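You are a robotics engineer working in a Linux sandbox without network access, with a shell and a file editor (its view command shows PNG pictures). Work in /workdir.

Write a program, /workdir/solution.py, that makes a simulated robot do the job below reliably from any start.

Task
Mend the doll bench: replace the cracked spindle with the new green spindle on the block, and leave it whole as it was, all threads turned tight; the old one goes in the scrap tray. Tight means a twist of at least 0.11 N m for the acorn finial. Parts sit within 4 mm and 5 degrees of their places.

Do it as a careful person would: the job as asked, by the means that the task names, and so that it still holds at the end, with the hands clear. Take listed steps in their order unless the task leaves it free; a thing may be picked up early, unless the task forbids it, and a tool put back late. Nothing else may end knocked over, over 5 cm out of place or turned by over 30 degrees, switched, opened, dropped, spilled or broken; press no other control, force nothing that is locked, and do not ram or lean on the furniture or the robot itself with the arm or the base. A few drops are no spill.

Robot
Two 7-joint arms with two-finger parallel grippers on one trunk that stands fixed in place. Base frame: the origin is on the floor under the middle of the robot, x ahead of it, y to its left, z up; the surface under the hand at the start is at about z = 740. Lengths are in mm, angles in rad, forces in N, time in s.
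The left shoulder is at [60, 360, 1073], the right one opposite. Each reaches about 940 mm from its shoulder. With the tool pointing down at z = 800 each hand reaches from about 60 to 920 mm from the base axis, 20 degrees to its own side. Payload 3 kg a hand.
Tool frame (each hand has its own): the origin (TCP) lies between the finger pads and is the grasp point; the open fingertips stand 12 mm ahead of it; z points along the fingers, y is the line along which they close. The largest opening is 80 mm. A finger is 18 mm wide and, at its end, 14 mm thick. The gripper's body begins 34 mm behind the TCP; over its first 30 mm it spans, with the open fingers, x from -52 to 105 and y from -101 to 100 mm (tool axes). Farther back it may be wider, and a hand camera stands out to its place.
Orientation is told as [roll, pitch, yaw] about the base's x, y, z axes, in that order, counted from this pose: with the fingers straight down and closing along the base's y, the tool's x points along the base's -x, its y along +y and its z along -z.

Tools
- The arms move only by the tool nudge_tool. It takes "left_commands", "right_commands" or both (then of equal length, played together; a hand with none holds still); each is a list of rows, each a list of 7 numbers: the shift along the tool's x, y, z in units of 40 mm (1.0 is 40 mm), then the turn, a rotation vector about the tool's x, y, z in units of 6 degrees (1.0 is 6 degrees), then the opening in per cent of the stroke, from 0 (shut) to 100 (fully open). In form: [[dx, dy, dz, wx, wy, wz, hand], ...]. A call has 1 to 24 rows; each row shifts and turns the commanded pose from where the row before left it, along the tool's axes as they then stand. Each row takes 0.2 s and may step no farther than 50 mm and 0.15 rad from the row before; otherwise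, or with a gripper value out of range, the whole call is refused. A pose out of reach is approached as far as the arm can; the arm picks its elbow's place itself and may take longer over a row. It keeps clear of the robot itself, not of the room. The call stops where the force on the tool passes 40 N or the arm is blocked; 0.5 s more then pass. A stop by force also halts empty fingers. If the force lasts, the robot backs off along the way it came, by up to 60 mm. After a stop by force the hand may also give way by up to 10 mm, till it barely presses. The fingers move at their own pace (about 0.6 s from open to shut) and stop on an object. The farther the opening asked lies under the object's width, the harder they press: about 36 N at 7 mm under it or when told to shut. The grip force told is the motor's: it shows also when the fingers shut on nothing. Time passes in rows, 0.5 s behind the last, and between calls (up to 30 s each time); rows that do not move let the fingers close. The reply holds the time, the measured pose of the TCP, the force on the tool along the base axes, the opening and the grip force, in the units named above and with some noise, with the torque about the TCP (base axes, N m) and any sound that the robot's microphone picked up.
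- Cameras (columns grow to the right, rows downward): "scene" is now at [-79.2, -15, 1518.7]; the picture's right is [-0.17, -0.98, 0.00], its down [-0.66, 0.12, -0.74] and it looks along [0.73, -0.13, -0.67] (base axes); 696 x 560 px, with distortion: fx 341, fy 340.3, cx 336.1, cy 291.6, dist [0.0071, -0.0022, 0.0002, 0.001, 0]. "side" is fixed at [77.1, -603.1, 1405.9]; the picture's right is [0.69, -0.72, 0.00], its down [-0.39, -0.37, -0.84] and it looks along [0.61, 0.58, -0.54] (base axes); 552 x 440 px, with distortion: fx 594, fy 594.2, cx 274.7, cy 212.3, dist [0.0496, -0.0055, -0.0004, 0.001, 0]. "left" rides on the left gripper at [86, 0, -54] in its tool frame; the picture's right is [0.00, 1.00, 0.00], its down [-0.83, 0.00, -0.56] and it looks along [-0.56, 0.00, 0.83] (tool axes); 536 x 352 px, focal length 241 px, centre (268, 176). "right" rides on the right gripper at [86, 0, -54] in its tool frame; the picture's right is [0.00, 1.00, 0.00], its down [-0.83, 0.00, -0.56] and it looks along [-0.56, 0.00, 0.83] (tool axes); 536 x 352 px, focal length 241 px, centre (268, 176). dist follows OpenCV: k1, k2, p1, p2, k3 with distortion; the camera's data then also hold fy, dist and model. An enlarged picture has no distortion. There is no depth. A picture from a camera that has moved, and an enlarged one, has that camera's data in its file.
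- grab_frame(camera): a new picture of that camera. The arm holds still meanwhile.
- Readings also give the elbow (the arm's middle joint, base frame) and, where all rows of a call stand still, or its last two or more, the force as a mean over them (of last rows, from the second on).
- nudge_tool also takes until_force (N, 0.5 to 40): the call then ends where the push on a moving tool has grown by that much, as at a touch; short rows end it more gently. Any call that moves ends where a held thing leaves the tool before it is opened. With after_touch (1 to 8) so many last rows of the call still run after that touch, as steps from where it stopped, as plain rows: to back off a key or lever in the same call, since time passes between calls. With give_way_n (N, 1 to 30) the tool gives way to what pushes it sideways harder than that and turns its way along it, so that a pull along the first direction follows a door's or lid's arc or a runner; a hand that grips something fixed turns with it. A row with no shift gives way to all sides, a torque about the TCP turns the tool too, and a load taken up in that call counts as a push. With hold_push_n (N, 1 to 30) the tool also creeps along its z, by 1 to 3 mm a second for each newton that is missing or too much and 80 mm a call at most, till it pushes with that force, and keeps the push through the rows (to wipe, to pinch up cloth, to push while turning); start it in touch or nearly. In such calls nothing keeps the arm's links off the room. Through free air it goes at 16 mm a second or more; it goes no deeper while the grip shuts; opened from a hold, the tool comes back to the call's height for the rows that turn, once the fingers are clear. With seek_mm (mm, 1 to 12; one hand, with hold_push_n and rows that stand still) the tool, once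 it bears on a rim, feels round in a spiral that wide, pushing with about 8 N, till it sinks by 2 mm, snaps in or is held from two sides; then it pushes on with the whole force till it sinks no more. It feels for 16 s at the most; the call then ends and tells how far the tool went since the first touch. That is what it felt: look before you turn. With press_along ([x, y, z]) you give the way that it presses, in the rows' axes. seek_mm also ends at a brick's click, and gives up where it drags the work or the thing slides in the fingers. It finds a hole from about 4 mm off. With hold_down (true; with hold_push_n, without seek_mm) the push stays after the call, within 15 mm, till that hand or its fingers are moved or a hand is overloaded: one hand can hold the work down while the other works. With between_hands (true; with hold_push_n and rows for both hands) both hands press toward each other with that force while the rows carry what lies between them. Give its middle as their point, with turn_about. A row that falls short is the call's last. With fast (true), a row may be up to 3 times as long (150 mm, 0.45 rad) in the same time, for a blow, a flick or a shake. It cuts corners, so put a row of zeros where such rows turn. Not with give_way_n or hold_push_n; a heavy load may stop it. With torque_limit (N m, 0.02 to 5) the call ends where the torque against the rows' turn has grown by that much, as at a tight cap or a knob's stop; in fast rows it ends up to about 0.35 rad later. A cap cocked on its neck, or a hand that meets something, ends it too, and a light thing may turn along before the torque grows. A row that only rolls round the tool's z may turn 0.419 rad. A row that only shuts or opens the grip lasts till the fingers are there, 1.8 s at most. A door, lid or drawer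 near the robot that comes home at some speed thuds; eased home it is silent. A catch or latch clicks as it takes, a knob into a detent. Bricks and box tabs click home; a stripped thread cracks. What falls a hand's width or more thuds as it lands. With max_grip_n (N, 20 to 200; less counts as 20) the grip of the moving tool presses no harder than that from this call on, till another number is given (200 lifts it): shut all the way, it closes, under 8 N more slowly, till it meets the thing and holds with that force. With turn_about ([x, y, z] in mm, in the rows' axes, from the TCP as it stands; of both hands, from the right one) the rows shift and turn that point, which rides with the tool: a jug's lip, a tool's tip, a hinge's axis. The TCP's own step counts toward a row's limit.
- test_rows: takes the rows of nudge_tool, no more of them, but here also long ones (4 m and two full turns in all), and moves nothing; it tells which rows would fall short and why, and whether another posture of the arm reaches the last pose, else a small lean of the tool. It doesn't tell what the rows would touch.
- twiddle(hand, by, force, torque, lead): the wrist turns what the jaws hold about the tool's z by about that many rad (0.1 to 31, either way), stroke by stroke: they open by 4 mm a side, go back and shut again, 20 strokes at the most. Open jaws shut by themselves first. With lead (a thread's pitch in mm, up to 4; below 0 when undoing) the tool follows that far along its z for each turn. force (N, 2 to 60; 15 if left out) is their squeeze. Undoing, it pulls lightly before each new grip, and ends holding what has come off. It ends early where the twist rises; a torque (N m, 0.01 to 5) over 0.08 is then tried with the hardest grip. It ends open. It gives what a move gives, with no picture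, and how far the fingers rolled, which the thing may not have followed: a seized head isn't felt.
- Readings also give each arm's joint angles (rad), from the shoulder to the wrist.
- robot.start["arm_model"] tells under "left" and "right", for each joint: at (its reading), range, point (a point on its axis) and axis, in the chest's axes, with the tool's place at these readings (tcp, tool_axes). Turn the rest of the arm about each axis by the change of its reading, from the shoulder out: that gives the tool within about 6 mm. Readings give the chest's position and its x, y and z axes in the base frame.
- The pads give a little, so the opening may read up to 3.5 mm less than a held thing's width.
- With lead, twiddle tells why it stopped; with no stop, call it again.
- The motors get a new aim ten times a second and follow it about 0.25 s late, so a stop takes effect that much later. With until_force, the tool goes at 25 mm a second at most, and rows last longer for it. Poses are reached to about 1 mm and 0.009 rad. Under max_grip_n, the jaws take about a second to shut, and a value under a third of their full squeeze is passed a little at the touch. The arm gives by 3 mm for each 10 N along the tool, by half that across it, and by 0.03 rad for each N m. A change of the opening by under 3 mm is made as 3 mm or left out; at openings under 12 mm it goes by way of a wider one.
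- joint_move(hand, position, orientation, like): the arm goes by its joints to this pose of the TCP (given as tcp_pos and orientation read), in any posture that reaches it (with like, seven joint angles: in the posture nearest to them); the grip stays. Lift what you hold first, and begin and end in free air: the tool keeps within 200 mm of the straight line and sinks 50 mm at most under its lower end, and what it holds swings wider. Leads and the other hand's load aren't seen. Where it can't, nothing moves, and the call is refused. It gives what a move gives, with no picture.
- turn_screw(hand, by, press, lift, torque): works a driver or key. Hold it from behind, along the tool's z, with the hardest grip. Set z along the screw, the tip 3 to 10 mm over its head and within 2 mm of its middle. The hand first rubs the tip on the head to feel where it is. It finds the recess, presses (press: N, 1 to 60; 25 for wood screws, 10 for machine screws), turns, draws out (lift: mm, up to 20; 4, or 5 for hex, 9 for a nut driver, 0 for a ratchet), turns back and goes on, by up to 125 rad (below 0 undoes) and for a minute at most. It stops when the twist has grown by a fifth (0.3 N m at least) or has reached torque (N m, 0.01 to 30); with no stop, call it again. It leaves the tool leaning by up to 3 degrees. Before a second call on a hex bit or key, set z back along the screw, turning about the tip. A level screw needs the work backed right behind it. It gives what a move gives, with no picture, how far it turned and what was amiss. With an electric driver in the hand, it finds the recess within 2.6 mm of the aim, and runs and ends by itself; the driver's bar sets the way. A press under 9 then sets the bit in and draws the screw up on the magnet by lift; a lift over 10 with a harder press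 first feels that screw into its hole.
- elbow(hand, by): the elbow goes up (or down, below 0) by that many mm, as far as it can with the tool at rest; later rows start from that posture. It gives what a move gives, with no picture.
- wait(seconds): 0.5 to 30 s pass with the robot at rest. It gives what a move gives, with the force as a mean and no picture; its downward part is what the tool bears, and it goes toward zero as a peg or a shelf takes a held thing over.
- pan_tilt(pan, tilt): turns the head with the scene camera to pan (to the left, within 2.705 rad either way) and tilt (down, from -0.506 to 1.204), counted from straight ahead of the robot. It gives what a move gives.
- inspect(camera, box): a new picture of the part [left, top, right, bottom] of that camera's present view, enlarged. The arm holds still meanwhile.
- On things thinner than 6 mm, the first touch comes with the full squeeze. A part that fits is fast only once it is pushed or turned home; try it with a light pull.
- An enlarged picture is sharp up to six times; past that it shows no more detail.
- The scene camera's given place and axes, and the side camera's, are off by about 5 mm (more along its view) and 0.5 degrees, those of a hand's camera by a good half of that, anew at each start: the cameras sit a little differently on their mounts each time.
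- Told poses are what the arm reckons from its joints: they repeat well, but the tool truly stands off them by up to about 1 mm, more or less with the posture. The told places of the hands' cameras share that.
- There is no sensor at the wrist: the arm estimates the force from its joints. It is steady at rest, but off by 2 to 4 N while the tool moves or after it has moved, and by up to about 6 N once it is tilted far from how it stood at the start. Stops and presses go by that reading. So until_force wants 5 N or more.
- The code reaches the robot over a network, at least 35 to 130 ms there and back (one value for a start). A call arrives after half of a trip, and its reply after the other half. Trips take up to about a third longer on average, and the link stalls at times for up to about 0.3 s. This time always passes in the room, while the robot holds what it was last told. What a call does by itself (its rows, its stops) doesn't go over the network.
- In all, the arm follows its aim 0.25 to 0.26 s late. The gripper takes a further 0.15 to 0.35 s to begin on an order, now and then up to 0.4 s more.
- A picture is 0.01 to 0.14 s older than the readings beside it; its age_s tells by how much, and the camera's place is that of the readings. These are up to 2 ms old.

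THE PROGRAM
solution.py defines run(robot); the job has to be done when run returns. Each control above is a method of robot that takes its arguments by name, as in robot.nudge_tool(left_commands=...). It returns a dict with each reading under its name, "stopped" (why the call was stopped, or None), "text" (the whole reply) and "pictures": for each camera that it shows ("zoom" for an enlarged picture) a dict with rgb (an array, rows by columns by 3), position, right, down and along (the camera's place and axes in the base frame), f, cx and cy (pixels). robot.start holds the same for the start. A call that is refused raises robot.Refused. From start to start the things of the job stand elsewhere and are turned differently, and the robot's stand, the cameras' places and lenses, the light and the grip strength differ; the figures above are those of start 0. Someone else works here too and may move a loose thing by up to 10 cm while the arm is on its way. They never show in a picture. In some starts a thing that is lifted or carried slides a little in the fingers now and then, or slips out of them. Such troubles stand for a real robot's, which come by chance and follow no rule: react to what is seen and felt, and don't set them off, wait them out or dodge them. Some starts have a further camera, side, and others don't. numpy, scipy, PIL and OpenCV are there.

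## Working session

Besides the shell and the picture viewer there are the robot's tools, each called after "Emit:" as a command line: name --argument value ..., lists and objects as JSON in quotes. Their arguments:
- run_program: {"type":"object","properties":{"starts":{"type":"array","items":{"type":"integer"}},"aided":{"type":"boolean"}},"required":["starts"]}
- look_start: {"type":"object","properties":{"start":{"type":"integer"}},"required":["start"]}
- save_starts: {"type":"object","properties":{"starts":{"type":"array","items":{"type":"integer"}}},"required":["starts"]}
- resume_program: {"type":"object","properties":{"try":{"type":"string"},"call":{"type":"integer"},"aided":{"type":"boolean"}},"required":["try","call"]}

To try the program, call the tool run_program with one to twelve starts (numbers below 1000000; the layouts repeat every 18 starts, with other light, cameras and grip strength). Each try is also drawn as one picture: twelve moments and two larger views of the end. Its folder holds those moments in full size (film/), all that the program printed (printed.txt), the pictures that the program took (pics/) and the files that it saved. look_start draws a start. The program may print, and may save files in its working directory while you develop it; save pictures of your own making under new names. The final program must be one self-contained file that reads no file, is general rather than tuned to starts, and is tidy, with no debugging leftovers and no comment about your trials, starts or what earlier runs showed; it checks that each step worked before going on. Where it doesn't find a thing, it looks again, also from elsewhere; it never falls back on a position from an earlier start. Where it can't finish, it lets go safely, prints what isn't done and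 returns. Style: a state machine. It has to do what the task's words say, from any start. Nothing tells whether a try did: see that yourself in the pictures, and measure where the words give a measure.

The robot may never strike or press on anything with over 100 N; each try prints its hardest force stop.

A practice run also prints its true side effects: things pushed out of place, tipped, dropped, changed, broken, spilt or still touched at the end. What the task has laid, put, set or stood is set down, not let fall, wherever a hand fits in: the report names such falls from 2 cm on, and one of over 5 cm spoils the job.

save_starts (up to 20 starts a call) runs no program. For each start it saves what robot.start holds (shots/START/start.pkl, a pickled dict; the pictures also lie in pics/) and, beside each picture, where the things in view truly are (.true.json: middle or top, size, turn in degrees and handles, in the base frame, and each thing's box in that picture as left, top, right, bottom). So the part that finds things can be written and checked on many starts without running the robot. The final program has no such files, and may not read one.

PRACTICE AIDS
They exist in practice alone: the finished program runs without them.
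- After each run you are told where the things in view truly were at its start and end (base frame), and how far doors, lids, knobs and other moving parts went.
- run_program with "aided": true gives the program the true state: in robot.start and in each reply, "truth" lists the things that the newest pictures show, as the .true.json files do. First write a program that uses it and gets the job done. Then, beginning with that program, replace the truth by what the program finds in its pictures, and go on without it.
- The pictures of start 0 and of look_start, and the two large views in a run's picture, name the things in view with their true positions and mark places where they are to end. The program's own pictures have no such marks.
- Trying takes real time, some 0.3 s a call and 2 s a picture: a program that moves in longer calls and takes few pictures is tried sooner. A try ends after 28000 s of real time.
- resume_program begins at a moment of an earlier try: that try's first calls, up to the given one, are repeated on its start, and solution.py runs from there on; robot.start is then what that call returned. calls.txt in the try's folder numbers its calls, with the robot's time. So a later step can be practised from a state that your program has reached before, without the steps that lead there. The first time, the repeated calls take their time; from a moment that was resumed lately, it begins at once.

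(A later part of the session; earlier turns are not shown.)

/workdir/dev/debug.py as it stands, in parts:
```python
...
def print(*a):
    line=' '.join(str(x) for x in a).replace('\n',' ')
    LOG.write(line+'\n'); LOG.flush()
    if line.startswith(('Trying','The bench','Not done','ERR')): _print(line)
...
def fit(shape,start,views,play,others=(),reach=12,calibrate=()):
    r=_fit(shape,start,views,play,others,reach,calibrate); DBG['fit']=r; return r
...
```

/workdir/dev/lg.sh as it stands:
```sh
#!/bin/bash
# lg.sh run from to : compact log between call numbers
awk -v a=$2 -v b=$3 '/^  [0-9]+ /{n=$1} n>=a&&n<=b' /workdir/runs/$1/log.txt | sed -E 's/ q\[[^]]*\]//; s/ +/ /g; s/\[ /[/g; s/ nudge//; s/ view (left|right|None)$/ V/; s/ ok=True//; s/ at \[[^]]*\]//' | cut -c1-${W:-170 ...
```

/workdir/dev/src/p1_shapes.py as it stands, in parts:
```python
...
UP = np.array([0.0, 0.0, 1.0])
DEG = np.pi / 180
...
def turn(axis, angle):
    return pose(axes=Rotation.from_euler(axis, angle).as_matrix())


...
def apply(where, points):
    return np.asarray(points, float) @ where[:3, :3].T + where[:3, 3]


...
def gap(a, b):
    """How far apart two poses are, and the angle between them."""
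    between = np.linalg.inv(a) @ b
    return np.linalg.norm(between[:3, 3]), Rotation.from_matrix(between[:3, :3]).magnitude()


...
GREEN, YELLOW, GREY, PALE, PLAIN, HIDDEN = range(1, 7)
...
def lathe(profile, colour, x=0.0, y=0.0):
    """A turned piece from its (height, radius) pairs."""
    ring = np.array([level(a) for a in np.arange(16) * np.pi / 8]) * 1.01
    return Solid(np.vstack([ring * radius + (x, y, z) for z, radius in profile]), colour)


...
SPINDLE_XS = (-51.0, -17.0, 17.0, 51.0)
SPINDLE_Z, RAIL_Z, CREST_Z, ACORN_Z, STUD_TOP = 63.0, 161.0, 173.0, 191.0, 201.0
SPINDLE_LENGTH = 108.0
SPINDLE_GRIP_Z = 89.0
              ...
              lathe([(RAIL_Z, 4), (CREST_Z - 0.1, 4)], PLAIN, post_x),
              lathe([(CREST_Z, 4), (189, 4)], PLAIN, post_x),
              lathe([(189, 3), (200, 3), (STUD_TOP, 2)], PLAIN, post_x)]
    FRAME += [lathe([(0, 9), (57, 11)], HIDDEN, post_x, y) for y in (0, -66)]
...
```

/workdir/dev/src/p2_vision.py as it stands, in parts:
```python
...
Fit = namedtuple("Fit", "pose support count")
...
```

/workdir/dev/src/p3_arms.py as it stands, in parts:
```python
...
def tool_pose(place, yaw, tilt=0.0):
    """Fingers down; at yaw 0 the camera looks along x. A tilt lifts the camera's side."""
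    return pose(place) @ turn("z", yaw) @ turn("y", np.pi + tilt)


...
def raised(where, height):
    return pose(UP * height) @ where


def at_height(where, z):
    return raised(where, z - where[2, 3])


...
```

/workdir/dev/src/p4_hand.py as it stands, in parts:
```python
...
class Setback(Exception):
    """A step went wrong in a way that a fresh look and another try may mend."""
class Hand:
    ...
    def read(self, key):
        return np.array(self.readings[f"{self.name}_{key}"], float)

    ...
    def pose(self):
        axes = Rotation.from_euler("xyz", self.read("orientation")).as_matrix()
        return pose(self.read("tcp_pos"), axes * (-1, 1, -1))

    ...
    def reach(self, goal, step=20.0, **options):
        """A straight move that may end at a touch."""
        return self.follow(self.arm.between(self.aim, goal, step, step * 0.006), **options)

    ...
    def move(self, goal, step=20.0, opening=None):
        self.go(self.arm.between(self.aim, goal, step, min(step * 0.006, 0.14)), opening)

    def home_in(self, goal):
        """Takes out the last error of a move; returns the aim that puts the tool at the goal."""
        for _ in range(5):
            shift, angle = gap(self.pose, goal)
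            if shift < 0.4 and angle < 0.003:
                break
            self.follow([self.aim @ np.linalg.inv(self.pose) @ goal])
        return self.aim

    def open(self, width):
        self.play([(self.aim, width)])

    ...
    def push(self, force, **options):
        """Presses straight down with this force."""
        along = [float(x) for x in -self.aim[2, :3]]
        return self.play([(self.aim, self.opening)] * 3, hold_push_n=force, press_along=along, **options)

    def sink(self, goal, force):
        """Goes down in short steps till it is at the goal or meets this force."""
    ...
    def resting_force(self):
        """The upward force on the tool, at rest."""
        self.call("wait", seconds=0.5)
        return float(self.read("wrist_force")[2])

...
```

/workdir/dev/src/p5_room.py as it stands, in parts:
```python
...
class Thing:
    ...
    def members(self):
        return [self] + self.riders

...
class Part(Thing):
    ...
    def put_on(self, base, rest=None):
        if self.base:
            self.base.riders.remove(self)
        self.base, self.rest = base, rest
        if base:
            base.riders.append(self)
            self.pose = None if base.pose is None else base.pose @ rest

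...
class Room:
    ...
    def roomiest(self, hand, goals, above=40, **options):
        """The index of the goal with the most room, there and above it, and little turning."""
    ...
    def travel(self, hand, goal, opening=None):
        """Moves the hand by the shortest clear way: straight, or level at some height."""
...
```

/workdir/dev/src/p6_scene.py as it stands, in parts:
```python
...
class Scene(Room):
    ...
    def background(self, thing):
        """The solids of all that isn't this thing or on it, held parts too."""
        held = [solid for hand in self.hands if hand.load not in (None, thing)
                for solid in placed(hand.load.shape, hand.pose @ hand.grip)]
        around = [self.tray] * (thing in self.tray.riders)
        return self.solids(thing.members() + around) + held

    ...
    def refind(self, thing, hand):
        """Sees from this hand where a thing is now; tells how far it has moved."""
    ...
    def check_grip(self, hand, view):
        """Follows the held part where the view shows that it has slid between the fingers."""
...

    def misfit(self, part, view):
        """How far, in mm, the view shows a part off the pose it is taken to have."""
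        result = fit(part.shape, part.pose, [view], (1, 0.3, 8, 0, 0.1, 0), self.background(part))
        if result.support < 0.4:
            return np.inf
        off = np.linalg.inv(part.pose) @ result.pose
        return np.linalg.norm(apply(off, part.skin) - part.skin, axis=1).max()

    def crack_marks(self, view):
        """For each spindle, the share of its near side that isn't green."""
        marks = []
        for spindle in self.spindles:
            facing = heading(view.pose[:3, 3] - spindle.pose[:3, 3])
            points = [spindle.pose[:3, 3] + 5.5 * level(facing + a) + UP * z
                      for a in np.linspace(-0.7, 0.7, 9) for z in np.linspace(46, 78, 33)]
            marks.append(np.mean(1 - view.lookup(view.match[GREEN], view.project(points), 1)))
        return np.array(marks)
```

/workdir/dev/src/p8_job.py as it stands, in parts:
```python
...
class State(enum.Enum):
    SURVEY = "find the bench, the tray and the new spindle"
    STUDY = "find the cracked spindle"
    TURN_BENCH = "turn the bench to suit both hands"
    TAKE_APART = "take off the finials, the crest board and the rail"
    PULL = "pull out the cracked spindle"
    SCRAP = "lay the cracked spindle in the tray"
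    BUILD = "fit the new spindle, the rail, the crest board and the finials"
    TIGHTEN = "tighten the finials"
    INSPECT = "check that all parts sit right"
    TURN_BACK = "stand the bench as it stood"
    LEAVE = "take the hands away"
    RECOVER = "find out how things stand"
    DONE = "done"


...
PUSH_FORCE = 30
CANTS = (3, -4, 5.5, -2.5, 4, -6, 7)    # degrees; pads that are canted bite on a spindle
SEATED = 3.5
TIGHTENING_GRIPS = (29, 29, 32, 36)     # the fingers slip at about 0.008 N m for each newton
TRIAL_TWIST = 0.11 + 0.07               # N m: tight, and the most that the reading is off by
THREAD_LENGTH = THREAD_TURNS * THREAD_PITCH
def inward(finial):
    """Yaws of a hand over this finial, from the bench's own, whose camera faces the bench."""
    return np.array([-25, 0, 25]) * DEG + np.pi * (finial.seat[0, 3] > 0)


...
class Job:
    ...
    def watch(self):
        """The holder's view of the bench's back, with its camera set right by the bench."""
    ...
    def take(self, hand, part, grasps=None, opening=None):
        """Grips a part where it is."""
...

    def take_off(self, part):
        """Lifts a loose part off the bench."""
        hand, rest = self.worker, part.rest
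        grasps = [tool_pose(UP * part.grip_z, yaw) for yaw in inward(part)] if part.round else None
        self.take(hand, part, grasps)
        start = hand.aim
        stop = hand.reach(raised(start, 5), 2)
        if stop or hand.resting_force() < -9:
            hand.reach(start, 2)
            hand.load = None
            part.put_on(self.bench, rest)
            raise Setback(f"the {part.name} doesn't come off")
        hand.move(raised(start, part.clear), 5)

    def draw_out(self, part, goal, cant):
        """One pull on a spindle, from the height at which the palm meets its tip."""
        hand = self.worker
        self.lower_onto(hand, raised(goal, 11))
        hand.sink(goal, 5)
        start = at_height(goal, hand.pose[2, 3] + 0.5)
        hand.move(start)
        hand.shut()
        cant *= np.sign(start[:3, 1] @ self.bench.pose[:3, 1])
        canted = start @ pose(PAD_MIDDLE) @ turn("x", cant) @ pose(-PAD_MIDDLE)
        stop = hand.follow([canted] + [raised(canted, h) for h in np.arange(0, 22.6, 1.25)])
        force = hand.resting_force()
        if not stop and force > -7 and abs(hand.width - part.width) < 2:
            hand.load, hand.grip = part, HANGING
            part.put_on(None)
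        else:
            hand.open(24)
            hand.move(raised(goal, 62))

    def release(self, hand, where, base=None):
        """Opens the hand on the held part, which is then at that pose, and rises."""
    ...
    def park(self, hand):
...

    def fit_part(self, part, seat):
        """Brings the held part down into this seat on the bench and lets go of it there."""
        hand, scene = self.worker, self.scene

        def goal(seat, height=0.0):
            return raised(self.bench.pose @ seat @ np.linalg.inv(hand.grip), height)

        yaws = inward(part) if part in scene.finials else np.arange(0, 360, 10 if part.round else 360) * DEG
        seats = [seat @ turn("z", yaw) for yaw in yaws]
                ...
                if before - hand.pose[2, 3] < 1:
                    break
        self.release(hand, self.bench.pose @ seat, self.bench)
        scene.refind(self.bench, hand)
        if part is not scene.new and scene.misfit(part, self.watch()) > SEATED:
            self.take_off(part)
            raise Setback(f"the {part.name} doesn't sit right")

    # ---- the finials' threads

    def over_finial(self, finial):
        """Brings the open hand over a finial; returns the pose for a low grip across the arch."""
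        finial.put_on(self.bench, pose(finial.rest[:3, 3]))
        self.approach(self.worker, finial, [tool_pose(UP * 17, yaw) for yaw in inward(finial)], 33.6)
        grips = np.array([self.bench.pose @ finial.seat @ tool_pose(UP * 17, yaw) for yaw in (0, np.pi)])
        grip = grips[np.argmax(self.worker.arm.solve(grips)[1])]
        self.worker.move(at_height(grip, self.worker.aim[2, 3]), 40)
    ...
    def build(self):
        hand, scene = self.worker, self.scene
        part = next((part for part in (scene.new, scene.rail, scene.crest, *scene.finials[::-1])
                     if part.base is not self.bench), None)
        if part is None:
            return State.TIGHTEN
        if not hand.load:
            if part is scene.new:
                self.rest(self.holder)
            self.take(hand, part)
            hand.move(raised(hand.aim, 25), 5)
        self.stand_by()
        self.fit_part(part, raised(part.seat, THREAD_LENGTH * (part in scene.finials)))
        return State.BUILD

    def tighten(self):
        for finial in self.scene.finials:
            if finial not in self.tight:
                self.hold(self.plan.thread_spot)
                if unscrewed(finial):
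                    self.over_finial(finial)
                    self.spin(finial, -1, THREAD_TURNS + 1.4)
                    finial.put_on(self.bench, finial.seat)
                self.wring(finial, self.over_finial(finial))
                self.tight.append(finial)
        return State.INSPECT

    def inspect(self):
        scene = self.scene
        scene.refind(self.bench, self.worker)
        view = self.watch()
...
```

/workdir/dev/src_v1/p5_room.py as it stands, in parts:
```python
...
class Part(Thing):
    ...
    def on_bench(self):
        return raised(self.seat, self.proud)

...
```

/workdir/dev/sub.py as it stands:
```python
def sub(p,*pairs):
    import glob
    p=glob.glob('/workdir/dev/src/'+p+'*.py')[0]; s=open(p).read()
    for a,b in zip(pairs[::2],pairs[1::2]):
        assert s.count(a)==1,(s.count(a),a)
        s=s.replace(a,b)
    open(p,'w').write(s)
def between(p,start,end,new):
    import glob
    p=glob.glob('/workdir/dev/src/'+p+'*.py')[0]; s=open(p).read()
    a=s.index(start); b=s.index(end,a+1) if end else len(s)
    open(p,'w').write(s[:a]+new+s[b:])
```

```bash
cd /workdir; grep -E 'EXP|ERR T' runs/037_start1011/log.txt | cut -c1-200;  W=110 dev/lg.sh 037_start1011 214 224 | grep -vE 'EXP| V$'
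```

```text
EXP off (0, -1.2, -0.5) left [-0.15  0.45  0.8 ] 0.03
EXP sunk tcp 931.3 [ 0.8 -3.2 12.4] off [ 0.9 -0.1 17.5] 5.8 0.95 [([616.0, -33.0, 841.0], 0)]
EXP wiggle 1.0 None tcp 931.2 [-2.5 -1.4  7.5] off [ 1.3 -1.7 17.1] 5.8 0.93 [([615.0, -31.0, 841.0], 0)]
EXP wiggle 2.0 None tcp 931.1 [-0.8 -0.8  7.6] off [ 1.1 -1.7 17. ] 5.8 0.94 [([615.0, -31.0, 841.0], 0)]
EXP pressed tcp 949.7 [-1.1 -1.7  6. ] off [ 0.4 -0.1 16.9] 5.9 0.83 [([615.0, -31.0, 841.0], 0)]
EXP pressed tcp 949.5 [-0.1 -1.8  9.6] off [ 0.5 -0.1 16.9] 5.8 0.83 [([615.0, -31.0, 841.0], 0)]
 grip rail right s0.98 n112 shift [0. 0.38 0.19] pitch 0.3 foot [0.08 0.38 0.2 ] used=False ERR [-0.17 0.68 0.
 track bench s1.00 n64 moved [0. 0.31 0. ] -0.06 ERR [0.08 -0.72] -0.04
 215 r t436 n3 [626.9,-61.1,958.4] e[0.2,0.5,-0.4] y19.6 t0.2 F[-1.3,0.1,2.5] Tz0.02 w21.2 g26.8 
 216 r t437 n2 [626.9,-62.3,958.4] e[0.4,-0.3,-0.8] y19.6 t0.2 F[-1.5,0.8,2.6] Tz0.02 w21.2 g26.6 
 217 r t438 n2 [626.6,-60.9,959.6] e[0.3,0.4,0.0] y19.6 t-0.2 F[-1.5,-0.7,0.9] Tz-0.04 w21.2 g27.1 
 218 r t439 n2 [626.8,-61.2,958.3] e[0.4,0.8,-0.5] y19.6 t0.2 F[-1.9,1.5,0.7] Tz-0.14 w21.2 g26.9 
 219 r t440 n2 [626.9,-62.2,959.4] e[0.6,0.2,0.1] y19.6 t0.2 F[-1.4,1.2,2.1] Tz-0.16 w21.2 g27.2 
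 220 r t441 n2 [626.7,-61.1,958.0] e[0.5,0.6,-0.7] y19.6 t-0.3 F[-0.7,0.2,1.9] Tz-0.21 w21.2 g27.0 
 221 r t442 n2 [626.9,-61.0,954.0] e[0.7,0.7,-0.7] y19.7 t-0.3 F[-1.2,-0.8,2.8] Tz-0.05 w21.2 g27.0 
 222 r t443 n2 [626.6,-61.6,951.4] e[0.4,0.1,0.7] y19.8 t0.0 F[-0.1,-0.6,3.7] Tz-0.04 w21.2 g27.0 
 223 r t444 n2 [626.4,-61.4,947.7] e[0.2,0.3,1.0] y19.7 t0.0 F[0.2,-3.0,4.3] Tz-0.04 w21.2 g27.3 
 224 r t445 n2 [626.8,-61.8,943.1] e[0.6,-0.1,0.4] y19.6 t-0.7 F[1.8,-2.0,3.7] Tz-0.18 w21.2 g26.5 
```

```bash
cd /workdir
cat > /tmp/e.py <<'EOF'
exec(open('/workdir/dev/sub.py').read())
between('p4','    def home_in(','    def open(','')
sub('p1','''SPINDLE_Z, RAIL_Z, CREST_Z, ACORN_Z, STUD_TOP = 63.0, 161.0, 173.0, 191.0, 201.0
''','''SPINDLE_Z, RAIL_Z, CREST_Z, ACORN_Z = 63.0, 161.0, 173.0, 191.0
TENON_TOP, STUD_TOP = 189.0, 201.0      # of the posts
''','''lathe([(CREST_Z, 4), (189, 4)], PLAIN, post_x),''','''lathe([(CREST_Z, 4), (TENON_TOP, 4)], PLAIN, post_x),''',
'''lathe([(189, 3), (200, 3)''','''lathe([(TENON_TOP, 3), (200, 3)''')
between('p6','    def misfit(','    def crack_marks(','''    def on_bench(self, part, view):
        """The pose, in the bench's frame, in which the view shows a part on or over its seat."""
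        perches = [(0, 0), (6, 0)] + [(12, pitch) for pitch in (-0.1, 0, 0.1)] * (not part.round)
        best = Fit(None, 0.6, 0)
        for lift, pitch in perches:
            start = self.bench.pose @ raised(part.seat, lift) @ turn("y", pitch)
            result = fit(part.shape, start, [view], (1, 0.3, 8, 0, 0.1, 0), self.background(part), 20)
            if result.count >= 40 and result.support > best.support + 0.03:
                best = result
        return None if best.pose is None else np.linalg.inv(self.bench.pose) @ best.pose

    def misfit(self, part, view):
        """How far, in mm, the view shows a part off the pose it should have on the bench."""
        rest = self.on_bench(part, view)
        if rest is None:
            return np.inf
        seat = pose(part.rest[:3, 3])
        return np.linalg.norm(apply(rest, part.skin) - apply(seat, part.skin), axis=1).max()

''')
between('p8','    def take_off(self','    def draw_out(','''    def take_off(self, part):
        """Lifts a loose part off the bench; a board that is wedged askew, by its low end."""
        hand, rest = self.worker, part.rest
        grasps = part.grasps()
        if part.round:
            grasps = [tool_pose(UP * part.grip_z, yaw) for yaw in inward(part)]
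        elif abs(rest[2, 0]) > 2 * DEG:
            upright = pose(axes=rest[:3, :3].T)
            grasps = [pose((-92 * np.sign(rest[2, 0]), 0, 0)) @ upright @ grasp for grasp in grasps]
        self.take(hand, part, grasps)
        start = hand.aim
        stop = hand.reach(raised(start, 5), 2)
        if stop or part.round and hand.resting_force() < -9:
            hand.reach(start, 2)
            hand.load = None
            part.put_on(self.bench, rest)
            raise Setback(f"the {part.name} doesn't come off")
        hand.move(raised(start, part.clear), 5)

''')
between('p8','    def fit_part(self','    # ---- the finials\' threads','''    # ---- putting parts on the bench

    def over_seat(self, seat, height, back=0.0):
        """The worker's pose with its load this far over a seat, and toward the bench's rear."""
        return self.bench.pose @ pose((0, back, height)) @ seat @ np.linalg.inv(self.worker.grip)

    def height_over(self, seat):
        return self.worker.pose[2, 3] - self.over_seat(seat, 0)[2, 3]

    def fit_part(self, part, seat):
        """Brings the held part down into this seat on the bench and lets go of it there."""
        hand, scene = self.worker, self.scene
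        yaws = inward(part) if part in scene.finials else np.arange(0, 360, 10 if part.round else 360) * DEG
        seats = [seat @ turn("z", yaw) for yaw in yaws]
        seat = seats[scene.roomiest(hand, [self.over_seat(seat, 0) for seat in seats],
                                    opening=part.width + 14, touch=self.bench.members())]
        above = STUD_TOP + 28 - seat[2, 3]
        near = part.clear - (seat - part.seat)[2, 3]
        scene.travel(hand, self.over_seat(seat, above, 40))
        scene.refind(self.bench, hand)
        hand.move(self.over_seat(seat, above))
        for attempt in range(4):
            hand.move(self.over_seat(seat, near))
            scene.refind(self.bench, hand)
            scene.check_grip(hand, self.watch())
            if (self.plug_in if part.round else self.slide_on)(seat, near - 4, attempt):
                break
            hand.move(at_height(hand.aim, self.over_seat(seat, near)[2, 3]), 6)
        else:
            self.park(hand)
            raise Setback(f"the {part.name} doesn't go into its place")
        self.release(hand, self.bench.pose @ seat, self.bench)
        scene.refind(self.bench, hand)

    def plug_in(self, seat, height, attempt):
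        """Sets a finial on its stud or presses the spindle home; tells whether it went in."""
        hand = self.worker
        spindle = hand.load is self.scene.new
        entered, back = (10.8, 0.0) if spindle else (1.5, 0.3)
        hand.move(self.over_seat(seat, height, back), 4)
        hand.sink(self.over_seat(seat, entered - 3, back), 5)
        if attempt and self.height_over(seat) > entered:
            hand.push(8, seek_mm=3)
        if self.height_over(seat) > entered:
            return False
        for _ in range(5 * spindle):
            before = self.height_over(seat)
            hand.push(PUSH_FORCE)
            if before - self.height_over(seat) < 1:
                break
        return True

    def slide_on(self, seat, height, attempt):
        """Lowers a board on the posts, unless one end catches and tips it in the fingers.

        It is aimed a little to the rear, where the bench gives way most easily.
        """
        hand, grip, back = self.worker, self.worker.grip, BOARD_AIMS[attempt]
        started = TENON_TOP - 5.5 - seat[2, 3]
        hand.move(self.over_seat(seat, height, back), 4)
        hand.reach(self.over_seat(seat, started, back), 2)
        self.scene.check_grip(hand, self.watch())
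        if gap(grip, hand.grip)[1] > 1.3 * DEG or self.height_over(seat) > started + 3:
            return False
        hand.grip = grip
        hand.sink(self.over_seat(seat, -1.5, back / 2), 5)
        if 1.5 < self.height_over(seat) < 11:
            hand.push(12)
        return True

''')
sub('p8','''SEATED = 3.5
''','''BOARD_AIMS = (0.9, 1.8, 0.0, 2.5)
SEATED = 3.5
''','''        self.fit_part(part, raised(part.seat, THREAD_LENGTH * (part in scene.finials)))
        return State.BUILD
''','''        self.fit_part(part, raised(part.seat, THREAD_LENGTH * (part in scene.finials)))
        return State.CHECK_FIT

    def check_fit(self):
        scene, part = self.scene, self.bench.riders[-1]
        view = self.watch()
        if scene.misfit(part, view) < SEATED:
            return State.BUILD
        rest = scene.on_bench(part, view)
        if rest is None:
            part.put_on(None)
            self.interrupted = State.BUILD
            return State.RECOVER
        print(f"The {part.name} doesn't sit right and is fitted again.")
        part.put_on(self.bench, rest)
        self.refit(part)
        return State.BUILD
''','''    TIGHTEN = "tighten''','''    CHECK_FIT = "check the part last fitted"
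    TIGHTEN = "tighten''')
EOF
python3 /tmp/e.py; grep -n "def recover" -A22 dev/src/p8_job.py | head -5
```

```text
594:    def recover(self):
595-        scene = self.scene
596-        self.back_off(self.worker)
597-        self.back_off(self.holder)
598-        if scene.cracked is None:
```

```bash
cd /workdir; wc -l dev/src/*.py; cat dev/src/p8_job.py
```

```text
  145 dev/src/p1_shapes.py
  310 dev/src/p2_vision.py
  117 dev/src/p3_arms.py
  124 dev/src/p4_hand.py
  145 dev/src/p5_room.py
  150 dev/src/p6_scene.py
  225 dev/src/p7_plans.py
  613 dev/src/p8_job.py
 1829 total


# ------------------------------------------------------------------------------- the job

class State(enum.Enum):
    SURVEY = "find the bench, the tray and the new spindle"
    STUDY = "find the cracked spindle"
    TURN_BENCH = "turn the bench to suit both hands"
    TAKE_APART = "take off the finials, the crest board and the rail"
    PULL = "pull out the cracked spindle"
    SCRAP = "lay the cracked spindle in the tray"
    BUILD = "fit the new spindle, the rail, the crest board and the finials"
    CHECK_FIT = "check the part last fitted"
    TIGHTEN = "tighten the finials"
    INSPECT = "check that all parts sit right"
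    TURN_BACK = "stand the bench as it stood"
    LEAVE = "take the hands away"
    RECOVER = "find out how things stand"
    DONE = "done"


MOST_SETBACKS = 14
HOLD_FORCE = 28
PUSH_FORCE = 30
CANTS = (3, -4, 5.5, -2.5, 4, -6, 7)    # degrees; pads that are canted bite on a spindle
BOARD_AIMS = (0.9, 1.8, 0.0, 2.5)
SEATED = 3.5
TIGHTENING_GRIPS = (29, 29, 32, 36)     # the fingers slip at about 0.008 N m for each newton
TRIAL_TWIST = 0.11 + 0.07               # N m: tight, and the most that the reading is off by
THREAD_LENGTH = THREAD_TURNS * THREAD_PITCH


def inward(finial):
    """Yaws of a hand over this finial, from the bench's own, whose camera faces the bench."""
    return np.array([-25, 0, 25]) * DEG + np.pi * (finial.seat[0, 3] > 0)


def unscrewed(finial):
    return finial.rest[2, 3] > ACORN_Z + 1


class Job:
    def __init__(self, robot):
        readings = dict(robot.start)
        self.failures = (Setback, robot.Refused)
        self.hands = [Hand(robot, name, readings) for name in ("left", "right")]
        self.holder, self.worker = self.hands
        self.scene = Scene(self.hands, Camera("scene", readings["pictures"]["scene"]))
        self.bench = self.scene.bench
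        self.plan = None
        self.views = []
        self.first_pose = None      # of the bench
        self.held_at = None         # the spot of the seat that the holder presses on
        self.tight = []             # the finials that have stood the trial twist
        self.state = State.SURVEY
        self.interrupted = None     # the state to go on with after a recovery

    def run(self):
        setbacks = 0
        while self.state is not State.DONE:
            try:
                self.state = getattr(self, self.state.name.lower())()
            except self.failures as setback:
                print(f"Trying to {self.state.value}: {setback}.")
                if self.state is not State.RECOVER:
                    self.state, self.interrupted = State.RECOVER, self.state
                setbacks += 1
                if setbacks > MOST_SETBACKS:
                    return self.give_up()
        print("The bench is mended.")

    def back_off(self, hand):
        """Frees a hand from what it was at; a part that it has lost is taken to lie under it."""
        hand.aim = hand.pose
        if hand.load and abs(hand.width - hand.load.width) > 4:
            hand.load.pose = footing(hand.pose) @ hand.load.rests[0]
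            hand.load = None
        if hand is self.holder and self.held_at:
            return self.let_go()
        if not hand.load:
            hand.open(min(max(hand.width + 8, 24), 80))
        if hand.aim[2, 3] < 1100:
            hand.reach(raised(hand.aim, 50), 10)

    def give_up(self):
        steps = [lambda: self.back_off(self.worker), lambda: self.back_off(self.holder)]
        steps += [lambda hand=hand: self.park(hand) for hand in self.hands if hand.load]
        steps += [lambda: self.rest(self.worker), lambda: self.rest(self.holder)]
        for step in steps:
            try:
                step()
            except self.failures as setback:
                print(f"Letting go: {setback}.")
        states = list(State)
        left = states[states.index(self.interrupted):states.index(State.LEAVE)]
        print("Not done:", "; ".join(state.value for state in left) or State.LEAVE.value)

    # ---- looking

    def overview(self, round_number):
        """Views from the hands and the head, from other places in each round."""
        x, y, z = ((520, 250, 1200), (640, 190, 1150), (430, 350, 1230))[round_number % 3]
        for hand in sorted(self.hands, key=lambda each: each.side * each.aim[1, 3]):
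            self.scene.travel(hand, tool_pose((x, hand.side * y, z), 0), None if hand.load else 80)
        return [self.scene.look(hand) for hand in self.hands] + [self.scene.look()]

    def find_crack(self):
        scene = self.scene
        for side in (-90, 90, -60, -120, 60, 120):
            goal = self.plan.lookout(side * DEG, 110, 265)
            if goal is not None:
                scene.travel(self.worker, goal)
                view = scene.look_at_back(self.worker)
                if not scene.track(self.bench, [view]):
                    raise Setback("the bench isn't where it was")
                marks = scene.crack_marks(view)
                if marks.max() > 0.1 + 2 * np.sort(marks)[-2]:
                    return scene.spindles[int(marks.argmax())]
        raise Setback("no spindle shows a crack")

    def stand_by(self):
        """Brings the holder to where it sees the bench's back."""
        self.let_go()
        goal = self.plan.watch_pose()
        if gap(self.holder.aim, goal)[0] > 25:
            self.scene.travel(self.holder, goal, 80)

    def watch(self):
        """The holder's view of the bench's back, with its camera set right by the bench."""
        self.stand_by()
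        view = self.scene.look_at_back(self.holder)
        result = fit(self.bench.whole(), self.bench.pose, [view], np.zeros(6),
                     self.scene.background(self.bench), 12, [self.holder.camera])
        if result.support < FOUND:
            raise Setback("the bench isn't where it was")
        return view

    # ---- holding the bench

    def hold(self, spot):
        """Has the holder press the seat down at this spot."""
        hand = self.holder
        if self.held_at == spot and hand.read("wrist_force")[2] > HOLD_FORCE - 12:
            return
        if self.held_at:
            self.lift_holder()
        else:
            self.scene.travel(hand, hold_poses(self.bench.pose, spot)[0], 24)
            self.scene.refind(self.bench, self.worker)
            hand.move(hold_poses(self.bench.pose, spot)[1], 30)
        over, on = hold_poses(self.bench.pose, spot)[2:]
        self.held_at = spot
        hand.move(over, 15)
        hand.reach(on, 4)
        hand.push(HOLD_FORCE, hold_down=True)
        if hand.read("wrist_force")[2] < HOLD_FORCE - 12 or abs(hand.pose[2, 3] - on[2, 3]) > 5:
            self.let_go()
            raise Setback("the holder doesn't bear on the seat")

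    def lift_holder(self):
        self.holder.aim = self.holder.pose
        self.holder.move(raised(self.holder.aim, 16), 8)

    def let_go(self):
        if self.held_at:
            high, back = hold_poses(self.bench.pose, self.held_at)[:2]
            self.held_at = None
            self.lift_holder()
            self.holder.move(back, 20)
            self.holder.move(high, 30)

    def rest(self, hand):
        if hand is self.holder:
            self.let_go()
        self.scene.travel(hand, tool_pose((400, hand.side * 430, 1180), 0))

    # ---- moving the bench

    def carry_bench(self, goal):
        """Lifts the bench a little by its crest board and stands it at the goal."""
        hand, crest = self.worker, self.scene.crest
        for _ in range(3):
            shift, angle = gap(self.bench.pose, goal)
            if shift < 10 and angle < 4 * DEG:
                return
            way = np.array(self.plan.bench_way(goal)[0])
            grasp = max(crest.grasps(), key=lambda g: hand.arm.solve(way @ crest.seat @ g)[1].min())
            self.approach(hand, crest, [grasp], 40)
            path = [where @ crest.seat @ grasp for where in self.plan.bench_way(goal)[0]]
            self.close_on(hand, crest, path[0])
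            hand.reach(raised(path[0], 6), 3)
            hand.follow([raised(where, 6) for where in path])
            hand.reach(at_height(hand.aim, path[0][2, 3]), 3)
            self.bench.settle(footing(hand.pose @ np.linalg.inv(crest.seat @ grasp)))
            hand.open(40)
            hand.move(raised(hand.aim, 75), 25)
            self.scene.refind(self.bench, hand)
        raise Setback("the bench won't stand where it should")

    # ---- handling parts

    def approach(self, hand, part, grasps, opening, slack=0.12):
        """Brings the open hand over a part and sees it there; returns the best of the grasps."""
        scene = self.scene
        for _ in range(4):
            goals = [part.pose @ grasp for grasp in grasps]
            grasp = grasps[scene.roomiest(hand, goals, opening=opening, skip=[part], slack=slack)]
            scene.travel(hand, raised(part.pose @ grasp, 62), opening)
            if scene.refind(self.bench if part.base is self.bench else part, hand) < 8:
                return grasp
        raise Setback(f"the {part.name} keeps moving")

    def lower_onto(self, hand, goal):
        above = raised(goal, 30)
        hand.go(hand.arm.between(hand.aim, above, 20, 0.1) + hand.arm.between(above, goal, 8, 0.1))

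    def close_on(self, hand, part, goal):
        self.lower_onto(hand, goal)
        hand.shut()
        if abs(hand.width - part.width) > 3.5:
            raise Setback(f"the jaws closed to {hand.width} mm on the {part.name}")

    def take(self, hand, part, grasps=None, opening=None):
        """Grips a part where it is."""
        grasp = self.approach(hand, part, grasps or part.grasps(), opening or part.width + 17)
        if part.round and part.pose[2, 2] > 0.9:
            part.pose, grasp = part.pose @ turn("z", yaw_of(grasp)), turn("z", -yaw_of(grasp)) @ grasp
        goal = part.pose @ grasp
        self.close_on(hand, part, goal)
        off = (np.linalg.inv(goal) @ hand.pose)[:3, 3] * (1, 0, 1)
        hand.load, hand.grip = part, np.linalg.inv(grasp @ pose(off))
        part.put_on(None)

    def take_off(self, part):
        """Lifts a loose part off the bench; a board that is wedged askew, by its low end."""
        hand, rest = self.worker, part.rest
        grasps = part.grasps()
        if part.round:
            grasps = [tool_pose(UP * part.grip_z, yaw) for yaw in inward(part)]
        elif abs(rest[2, 0]) > 2 * DEG:
            upright = pose(axes=rest[:3, :3].T)
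            grasps = [pose((-92 * np.sign(rest[2, 0]), 0, 0)) @ upright @ grasp for grasp in grasps]
        self.take(hand, part, grasps)
        start = hand.aim
        stop = hand.reach(raised(start, 5), 2)
        if stop or part.round and hand.resting_force() < -9:
            hand.reach(start, 2)
            hand.load = None
            part.put_on(self.bench, rest)
            raise Setback(f"the {part.name} doesn't come off")
        hand.move(raised(start, part.clear), 5)

    def draw_out(self, part, goal, cant):
        """One pull on a spindle, from the height at which the palm meets its tip."""
        hand = self.worker
        self.lower_onto(hand, raised(goal, 11))
        hand.sink(goal, 5)
        start = at_height(goal, hand.pose[2, 3] + 0.5)
        hand.move(start)
        hand.shut()
        cant *= np.sign(start[:3, 1] @ self.bench.pose[:3, 1])
        canted = start @ pose(PAD_MIDDLE) @ turn("x", cant) @ pose(-PAD_MIDDLE)
        stop = hand.follow([canted] + [raised(canted, h) for h in np.arange(0, 22.6, 1.25)])
        force = hand.resting_force()
        if not stop and force > -7 and abs(hand.width - part.width) < 2:
            hand.load, hand.grip = part, HANGING
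            part.put_on(None)
        else:
            hand.open(24)
            hand.move(raised(goal, 62))

    def release(self, hand, where, base=None):
        """Opens the hand on the held part, which is then at that pose, and rises."""
        part = hand.load
        hand.open(part.width + 14)
        hand.load, part.pose = None, where
        if base:
            part.put_on(base, np.linalg.inv(base.pose) @ where)
        hand.move(raised(hand.aim, 62), 15)

    def park(self, hand):
        scene, part = self.scene, hand.load
        where = self.plan.parking_pose(hand)
        scene.travel(hand, raised(where @ np.linalg.inv(hand.grip), 30))
        scene.check_grip(hand, scene.look(hand))
        goal = where @ np.linalg.inv(hand.grip)
        hand.reach(raised(goal, 8), 10)
        hand.reach(raised(goal, -0.7), 3)
        self.release(hand, where)
        scene.refind(part, hand)

    def lay(self, hand, laying, base=None):
        """Lays the spindle down; a hanging one is stood on its foot and tipped between the fingers."""
        first = laying.arc[0]
        self.scene.travel(hand, raised(first, 45))
        hand.move(raised(first, 6), 12)
        stop = hand.follow([raised(first, 2), *laying.arc], max_grip_n=20)
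        if stop and gap(hand.pose, laying.arc[-1])[0] > 20:
            raise Setback(f"laying the spindle down was stopped: {stop}")
        self.release(hand, laying.spindle, base)

    # ---- putting parts on the bench

    def over_seat(self, seat, height, back=0.0):
        """The worker's pose with its load this far over a seat, and toward the bench's rear."""
        return self.bench.pose @ pose((0, back, height)) @ seat @ np.linalg.inv(self.worker.grip)

    def height_over(self, seat):
        return self.worker.pose[2, 3] - self.over_seat(seat, 0)[2, 3]

    def fit_part(self, part, seat):
        """Brings the held part down into this seat on the bench and lets go of it there."""
        hand, scene = self.worker, self.scene
        yaws = inward(part) if part in scene.finials else np.arange(0, 360, 10 if part.round else 360) * DEG
        seats = [seat @ turn("z", yaw) for yaw in yaws]
        seat = seats[scene.roomiest(hand, [self.over_seat(seat, 0) for seat in seats],
                                    opening=part.width + 14, touch=self.bench.members())]
        above = STUD_TOP + 28 - seat[2, 3]
        near = part.clear - (seat - part.seat)[2, 3]
        scene.travel(hand, self.over_seat(seat, above, 40))
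        scene.refind(self.bench, hand)
        hand.move(self.over_seat(seat, above))
        for attempt in range(4):
            hand.move(self.over_seat(seat, near))
            scene.refind(self.bench, hand)
            scene.check_grip(hand, self.watch())
            if (self.plug_in if part.round else self.slide_on)(seat, near - 4, attempt):
                break
            hand.move(at_height(hand.aim, self.over_seat(seat, near)[2, 3]), 6)
        else:
            self.park(hand)
            raise Setback(f"the {part.name} doesn't go into its place")
        self.release(hand, self.bench.pose @ seat, self.bench)
        scene.refind(self.bench, hand)

    def plug_in(self, seat, height, attempt):
        """Sets a finial on its stud or presses the spindle home; tells whether it went in."""
        hand = self.worker
        spindle = hand.load is self.scene.new
        entered, back = (10.8, 0.0) if spindle else (1.5, 0.3)
        hand.move(self.over_seat(seat, height, back), 4)
        hand.sink(self.over_seat(seat, entered - 3, back), 5)
        if attempt and self.height_over(seat) > entered:
            hand.push(8, seek_mm=3)
        if self.height_over(seat) > entered:
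            return False
        for _ in range(5 * spindle):
            before = self.height_over(seat)
            hand.push(PUSH_FORCE)
            if before - self.height_over(seat) < 1:
                break
        return True

    def slide_on(self, seat, height, attempt):
        """Lowers a board on the posts, unless one end catches and tips it in the fingers.

        It is aimed a little to the rear, where the bench gives way most easily.
        """
        hand, grip, back = self.worker, self.worker.grip, BOARD_AIMS[attempt]
        started = TENON_TOP - 5.5 - seat[2, 3]
        hand.move(self.over_seat(seat, height, back), 4)
        hand.reach(self.over_seat(seat, started, back), 2)
        self.scene.check_grip(hand, self.watch())
        if gap(grip, hand.grip)[1] > 1.3 * DEG or self.height_over(seat) > started + 3:
            return False
        hand.grip = grip
        hand.sink(self.over_seat(seat, -1.5, back / 2), 5)
        if 1.5 < self.height_over(seat) < 11:
            hand.push(12)
        return True

    # ---- the finials' threads

    def over_finial(self, finial):
        """Brings the open hand over a finial; returns the pose for a low grip across the arch."""
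        finial.put_on(self.bench, pose(finial.rest[:3, 3]))
        self.approach(self.worker, finial, [tool_pose(UP * 17, yaw) for yaw in inward(finial)], 33.6)
        grips = np.array([self.bench.pose @ finial.seat @ tool_pose(UP * 17, yaw) for yaw in (0, np.pi)])
        grip = grips[np.argmax(self.worker.arm.solve(grips)[1])]
        self.worker.move(at_height(grip, self.worker.aim[2, 3]), 40)
        return grip

    def loosen(self, finial, grip):
        """A short stroke with a hard grip, low on a finial that is down on the crest board."""
        hand = self.worker
        forth = [grip @ turn("z", a * DEG) for a in np.linspace(35, -35, 7)]
        self.close_on(hand, finial, forth[0])
        stop = hand.follow(forth[1:])
        hand.open(33.6)
        if stop:
            raise Setback(f"the stroke was stopped: {stop}")

    def wring(self, finial, grip):
        """Turns a finial home till the fingers slip, and then tries whether it is tight."""
        hand = self.worker
        forth = [grip @ turn("z", a * DEG) for a in np.linspace(-33, 33, 11)]
        self.lower_onto(hand, forth[0])
        for force in TIGHTENING_GRIPS:
            for options in ({}, {"torque_limit": TRIAL_TWIST}):
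                hand.move(forth[0])
                hand.shut(force)
                stop = hand.follow(forth[1:], **options)
                gripped = abs(hand.width - finial.width) < 3.5
                hand.open(33.6)
                if not gripped or stop and "torque" not in stop:
                    raise Setback(f"the fingers lost the finial: {stop}")
            if stop:
                hand.move(raised(hand.aim, 62), 20)
                return
        raise Setback("the finial doesn't come tight")

    def spin(self, finial, way, turns):
        """Long strokes with a light grip, high enough for the fingers to pass over the arch."""
        hand = self.worker
        place = (self.bench.pose @ finial.seat)[:3, 3] + 25 * UP
        hand.move(tool_pose(place, yaw_of(hand.aim)), 10, 30.4)
        ends = (hand.read("joint angles")[6] - hand.arm.limits[6] + (-0.25, 0.25)) * hand.arm.sign
        hand.go(hand.roll(hand.aim, way * min(way * ends)))
        start, stroke = hand.aim, np.ptp(ends)
        forth = hand.roll(start, way * stroke)
        for _ in range(int(np.ceil(turns * 2 * np.pi / stroke))):
            stop = hand.play([(where, 0.0) for where in [start, *forth, forth[-1]]], max_grip_n=20)
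            if stop or abs(hand.width - finial.width) > 3.5:
                raise Setback(f"the fingers lost the finial: {stop or hand.width}")
            stop = hand.play([(where, 30.4) for where in [*forth[::-1], start]])
            if stop:
                raise Setback(f"the stroke was stopped: {stop}")
        hand.move(raised(start, 55), 25)

    # ---- the states

    def survey(self):
        scene = self.scene
        for round_number in range(3):
            self.views = self.overview(round_number)
            if scene.search(self.bench, self.views):
                scene.track(self.bench, self.views, 5, [view.camera for view in self.views])
                if scene.search(scene.tray, self.views) & scene.search(scene.stand, self.views):
                    scene.map = TableMap(self.views, scene.solids())
                    toward = scene.new.pose[1, 3] - scene.tray.pose[1, 3]
                    self.worker, self.holder = sorted(self.hands, key=lambda h: -h.side * toward)
                    self.plan = Planner(scene, self.worker, self.holder)
                    return State.STUDY
        raise Setback("the bench, the tray or the new spindle isn't to be seen")

    def study(self):
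        hand, scene = self.worker, self.scene
        self.rest(self.holder)
        goals = [self.plan.lookout(side * DEG, 45, 310) for side in (0, 90, 180, 270)]
        for goal in sorted((g for g in goals if g is not None), key=hand.arm.unwound_yaw, reverse=True):
            scene.travel(hand, goal, 60)
            self.views.append(scene.look(hand))
        cameras = [scene.head_camera] + [each.camera for each in self.hands]
        if not (scene.track(self.bench, self.views, 12, cameras)
                and scene.track(scene.tray, self.views, 8) and scene.track(scene.new, self.views, 8)):
            return State.SURVEY
        scene.map = TableMap(self.views, scene.solids())
        scene.cracked = self.find_crack()
        scene.cracked.name = "cracked spindle"
        scene.cracked.rests = scene.new.rests = [LYING]
        scene.new.seat = scene.cracked.seat
        self.first_pose = self.bench.pose
        return State.TURN_BENCH

    def turn_bench(self):
        self.carry_bench(self.plan.work_pose())
        return State.TAKE_APART

    def take_apart(self):
        hand, scene = self.worker, self.scene
        part = hand.load or next((part for part in (*scene.finials, scene.crest, scene.rail)
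                                  if part.base is self.bench), None)
        if part is None:
            return State.PULL
        if not hand.load:
            self.hold(self.plan.thread_spot)
            if part in scene.finials:
                grip = self.over_finial(part)
                if not unscrewed(part):
                    self.loosen(part, grip)
                    part.put_on(self.bench, raised(part.seat, THREAD_LENGTH))
                    self.spin(part, 1, THREAD_TURNS + 0.4)
                else:
                    self.spin(part, 1, 1.5)
            self.take_off(part)
        self.park(hand)
        return State.TAKE_APART

    def pull(self):
        hand, part = self.worker, self.scene.cracked
        for cant in CANTS:
            if part.base is not self.bench:
                break
            self.hold(self.plan.pull_spot)
            grasp = self.approach(hand, part, part.grasps(), 24)
            self.draw_out(part, part.pose @ grasp, cant * DEG)
        if part.base is self.bench:
            raise Setback("the spindle is stuck")
        if hand.load:
            hand.move(at_height(hand.aim, TABLE_Z + STUD_TOP + part.grip_z + 20), 20)
            self.scene.refind(self.bench, hand)
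        return State.SCRAP

    def scrap(self):
        scene, part = self.scene, self.scene.cracked
        if part.base is scene.tray:
            return State.BUILD
        hand = next((hand for hand in self.hands if hand.load), None)
        if hand is None:
            hand = max(self.hands, key=lambda each: self.plan.scrap_grasps(each)[1])
            self.rest(self.worker if hand is self.holder else self.holder)
            self.take(hand, part, self.plan.scrap_grasps(hand)[0], 30)
            hand.move(raised(hand.aim, 40), 10)
        other = self.worker if hand is self.holder else self.holder
        self.rest(other)
        laying, room = self.plan.tray_laying(hand, hand.grip)
        if room < 11 and room < self.plan.scrap_grasps(other)[1] - 7:
            self.lay(hand, self.plan.handover_laying(hand, other))
            scene.refind(part, hand)
            return State.SCRAP
        if room < 0:
            raise Setback("the tray is out of reach")
        scene.travel(hand, raised(laying.arc[0], 90))
        scene.refind(scene.tray, hand)
        self.lay(hand, self.plan.tray_laying(hand, hand.grip)[0], scene.tray)
        scene.refind(part, hand)
        return State.BUILD

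    def build(self):
        hand, scene = self.worker, self.scene
        part = next((part for part in (scene.new, scene.rail, scene.crest, *scene.finials[::-1])
                     if part.base is not self.bench), None)
        if part is None:
            return State.TIGHTEN
        if not hand.load:
            if part is scene.new:
                self.rest(self.holder)
            self.take(hand, part)
            hand.move(raised(hand.aim, 25), 5)
        self.stand_by()
        self.fit_part(part, raised(part.seat, THREAD_LENGTH * (part in scene.finials)))
        return State.CHECK_FIT

    def check_fit(self):
        scene, part = self.scene, self.bench.riders[-1]
        view = self.watch()
        if scene.misfit(part, view) < SEATED:
            return State.BUILD
        rest = scene.on_bench(part, view)
        if rest is None:
            part.put_on(None)
            self.interrupted = State.BUILD
            return State.RECOVER
        print(f"The {part.name} doesn't sit right and is fitted again.")
        part.put_on(self.bench, rest)
        self.refit(part)
        return State.BUILD

    def tighten(self):
        for finial in self.scene.finials:
            if finial not in self.tight:
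                self.hold(self.plan.thread_spot)
                if unscrewed(finial):
                    self.over_finial(finial)
                    self.spin(finial, -1, THREAD_TURNS + 1.4)
                    finial.put_on(self.bench, finial.seat)
                self.wring(finial, self.over_finial(finial))
                self.tight.append(finial)
        return State.INSPECT

    def inspect(self):
        scene = self.scene
        scene.refind(self.bench, self.worker)
        view = self.watch()
        for part in (scene.new, scene.rail, scene.crest):
            if scene.misfit(part, view) > SEATED + 1.5:
                raise Setback(f"the {part.name} is out of its place")
        for finial in scene.finials:
            if scene.misfit(finial, view) > 1.3:
                finial.put_on(self.bench, raised(finial.seat, THREAD_LENGTH))
                self.tight.remove(finial)
                return State.TIGHTEN
        return State.TURN_BACK

    def turn_back(self):
        self.rest(self.holder)
        self.carry_bench(self.plan.home_pose(self.first_pose))
        return State.LEAVE

    def leave(self):
        self.rest(self.worker)
        return State.DONE

    def recover(self):
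        scene = self.scene
        self.back_off(self.worker)
        self.back_off(self.holder)
        if scene.cracked is None:
            return State.SURVEY
        missing = [thing for thing in scene.standing() if thing.base is None]
        for round_number in range(3):
            views = self.overview(round_number)
            missing = [thing for thing in missing if not scene.track(thing, views, 8)]
            missing = [thing for thing in missing if not scene.locate(thing, views, 150)]
            missing = [thing for thing in missing if not scene.locate(thing, views, np.inf)]
            if not missing:
                scene.map = TableMap(views, scene.solids())
                return self.interrupted
        raise Setback(f"the {missing[0].name} isn't to be seen")


def run(robot):
    Job(robot).run()
```

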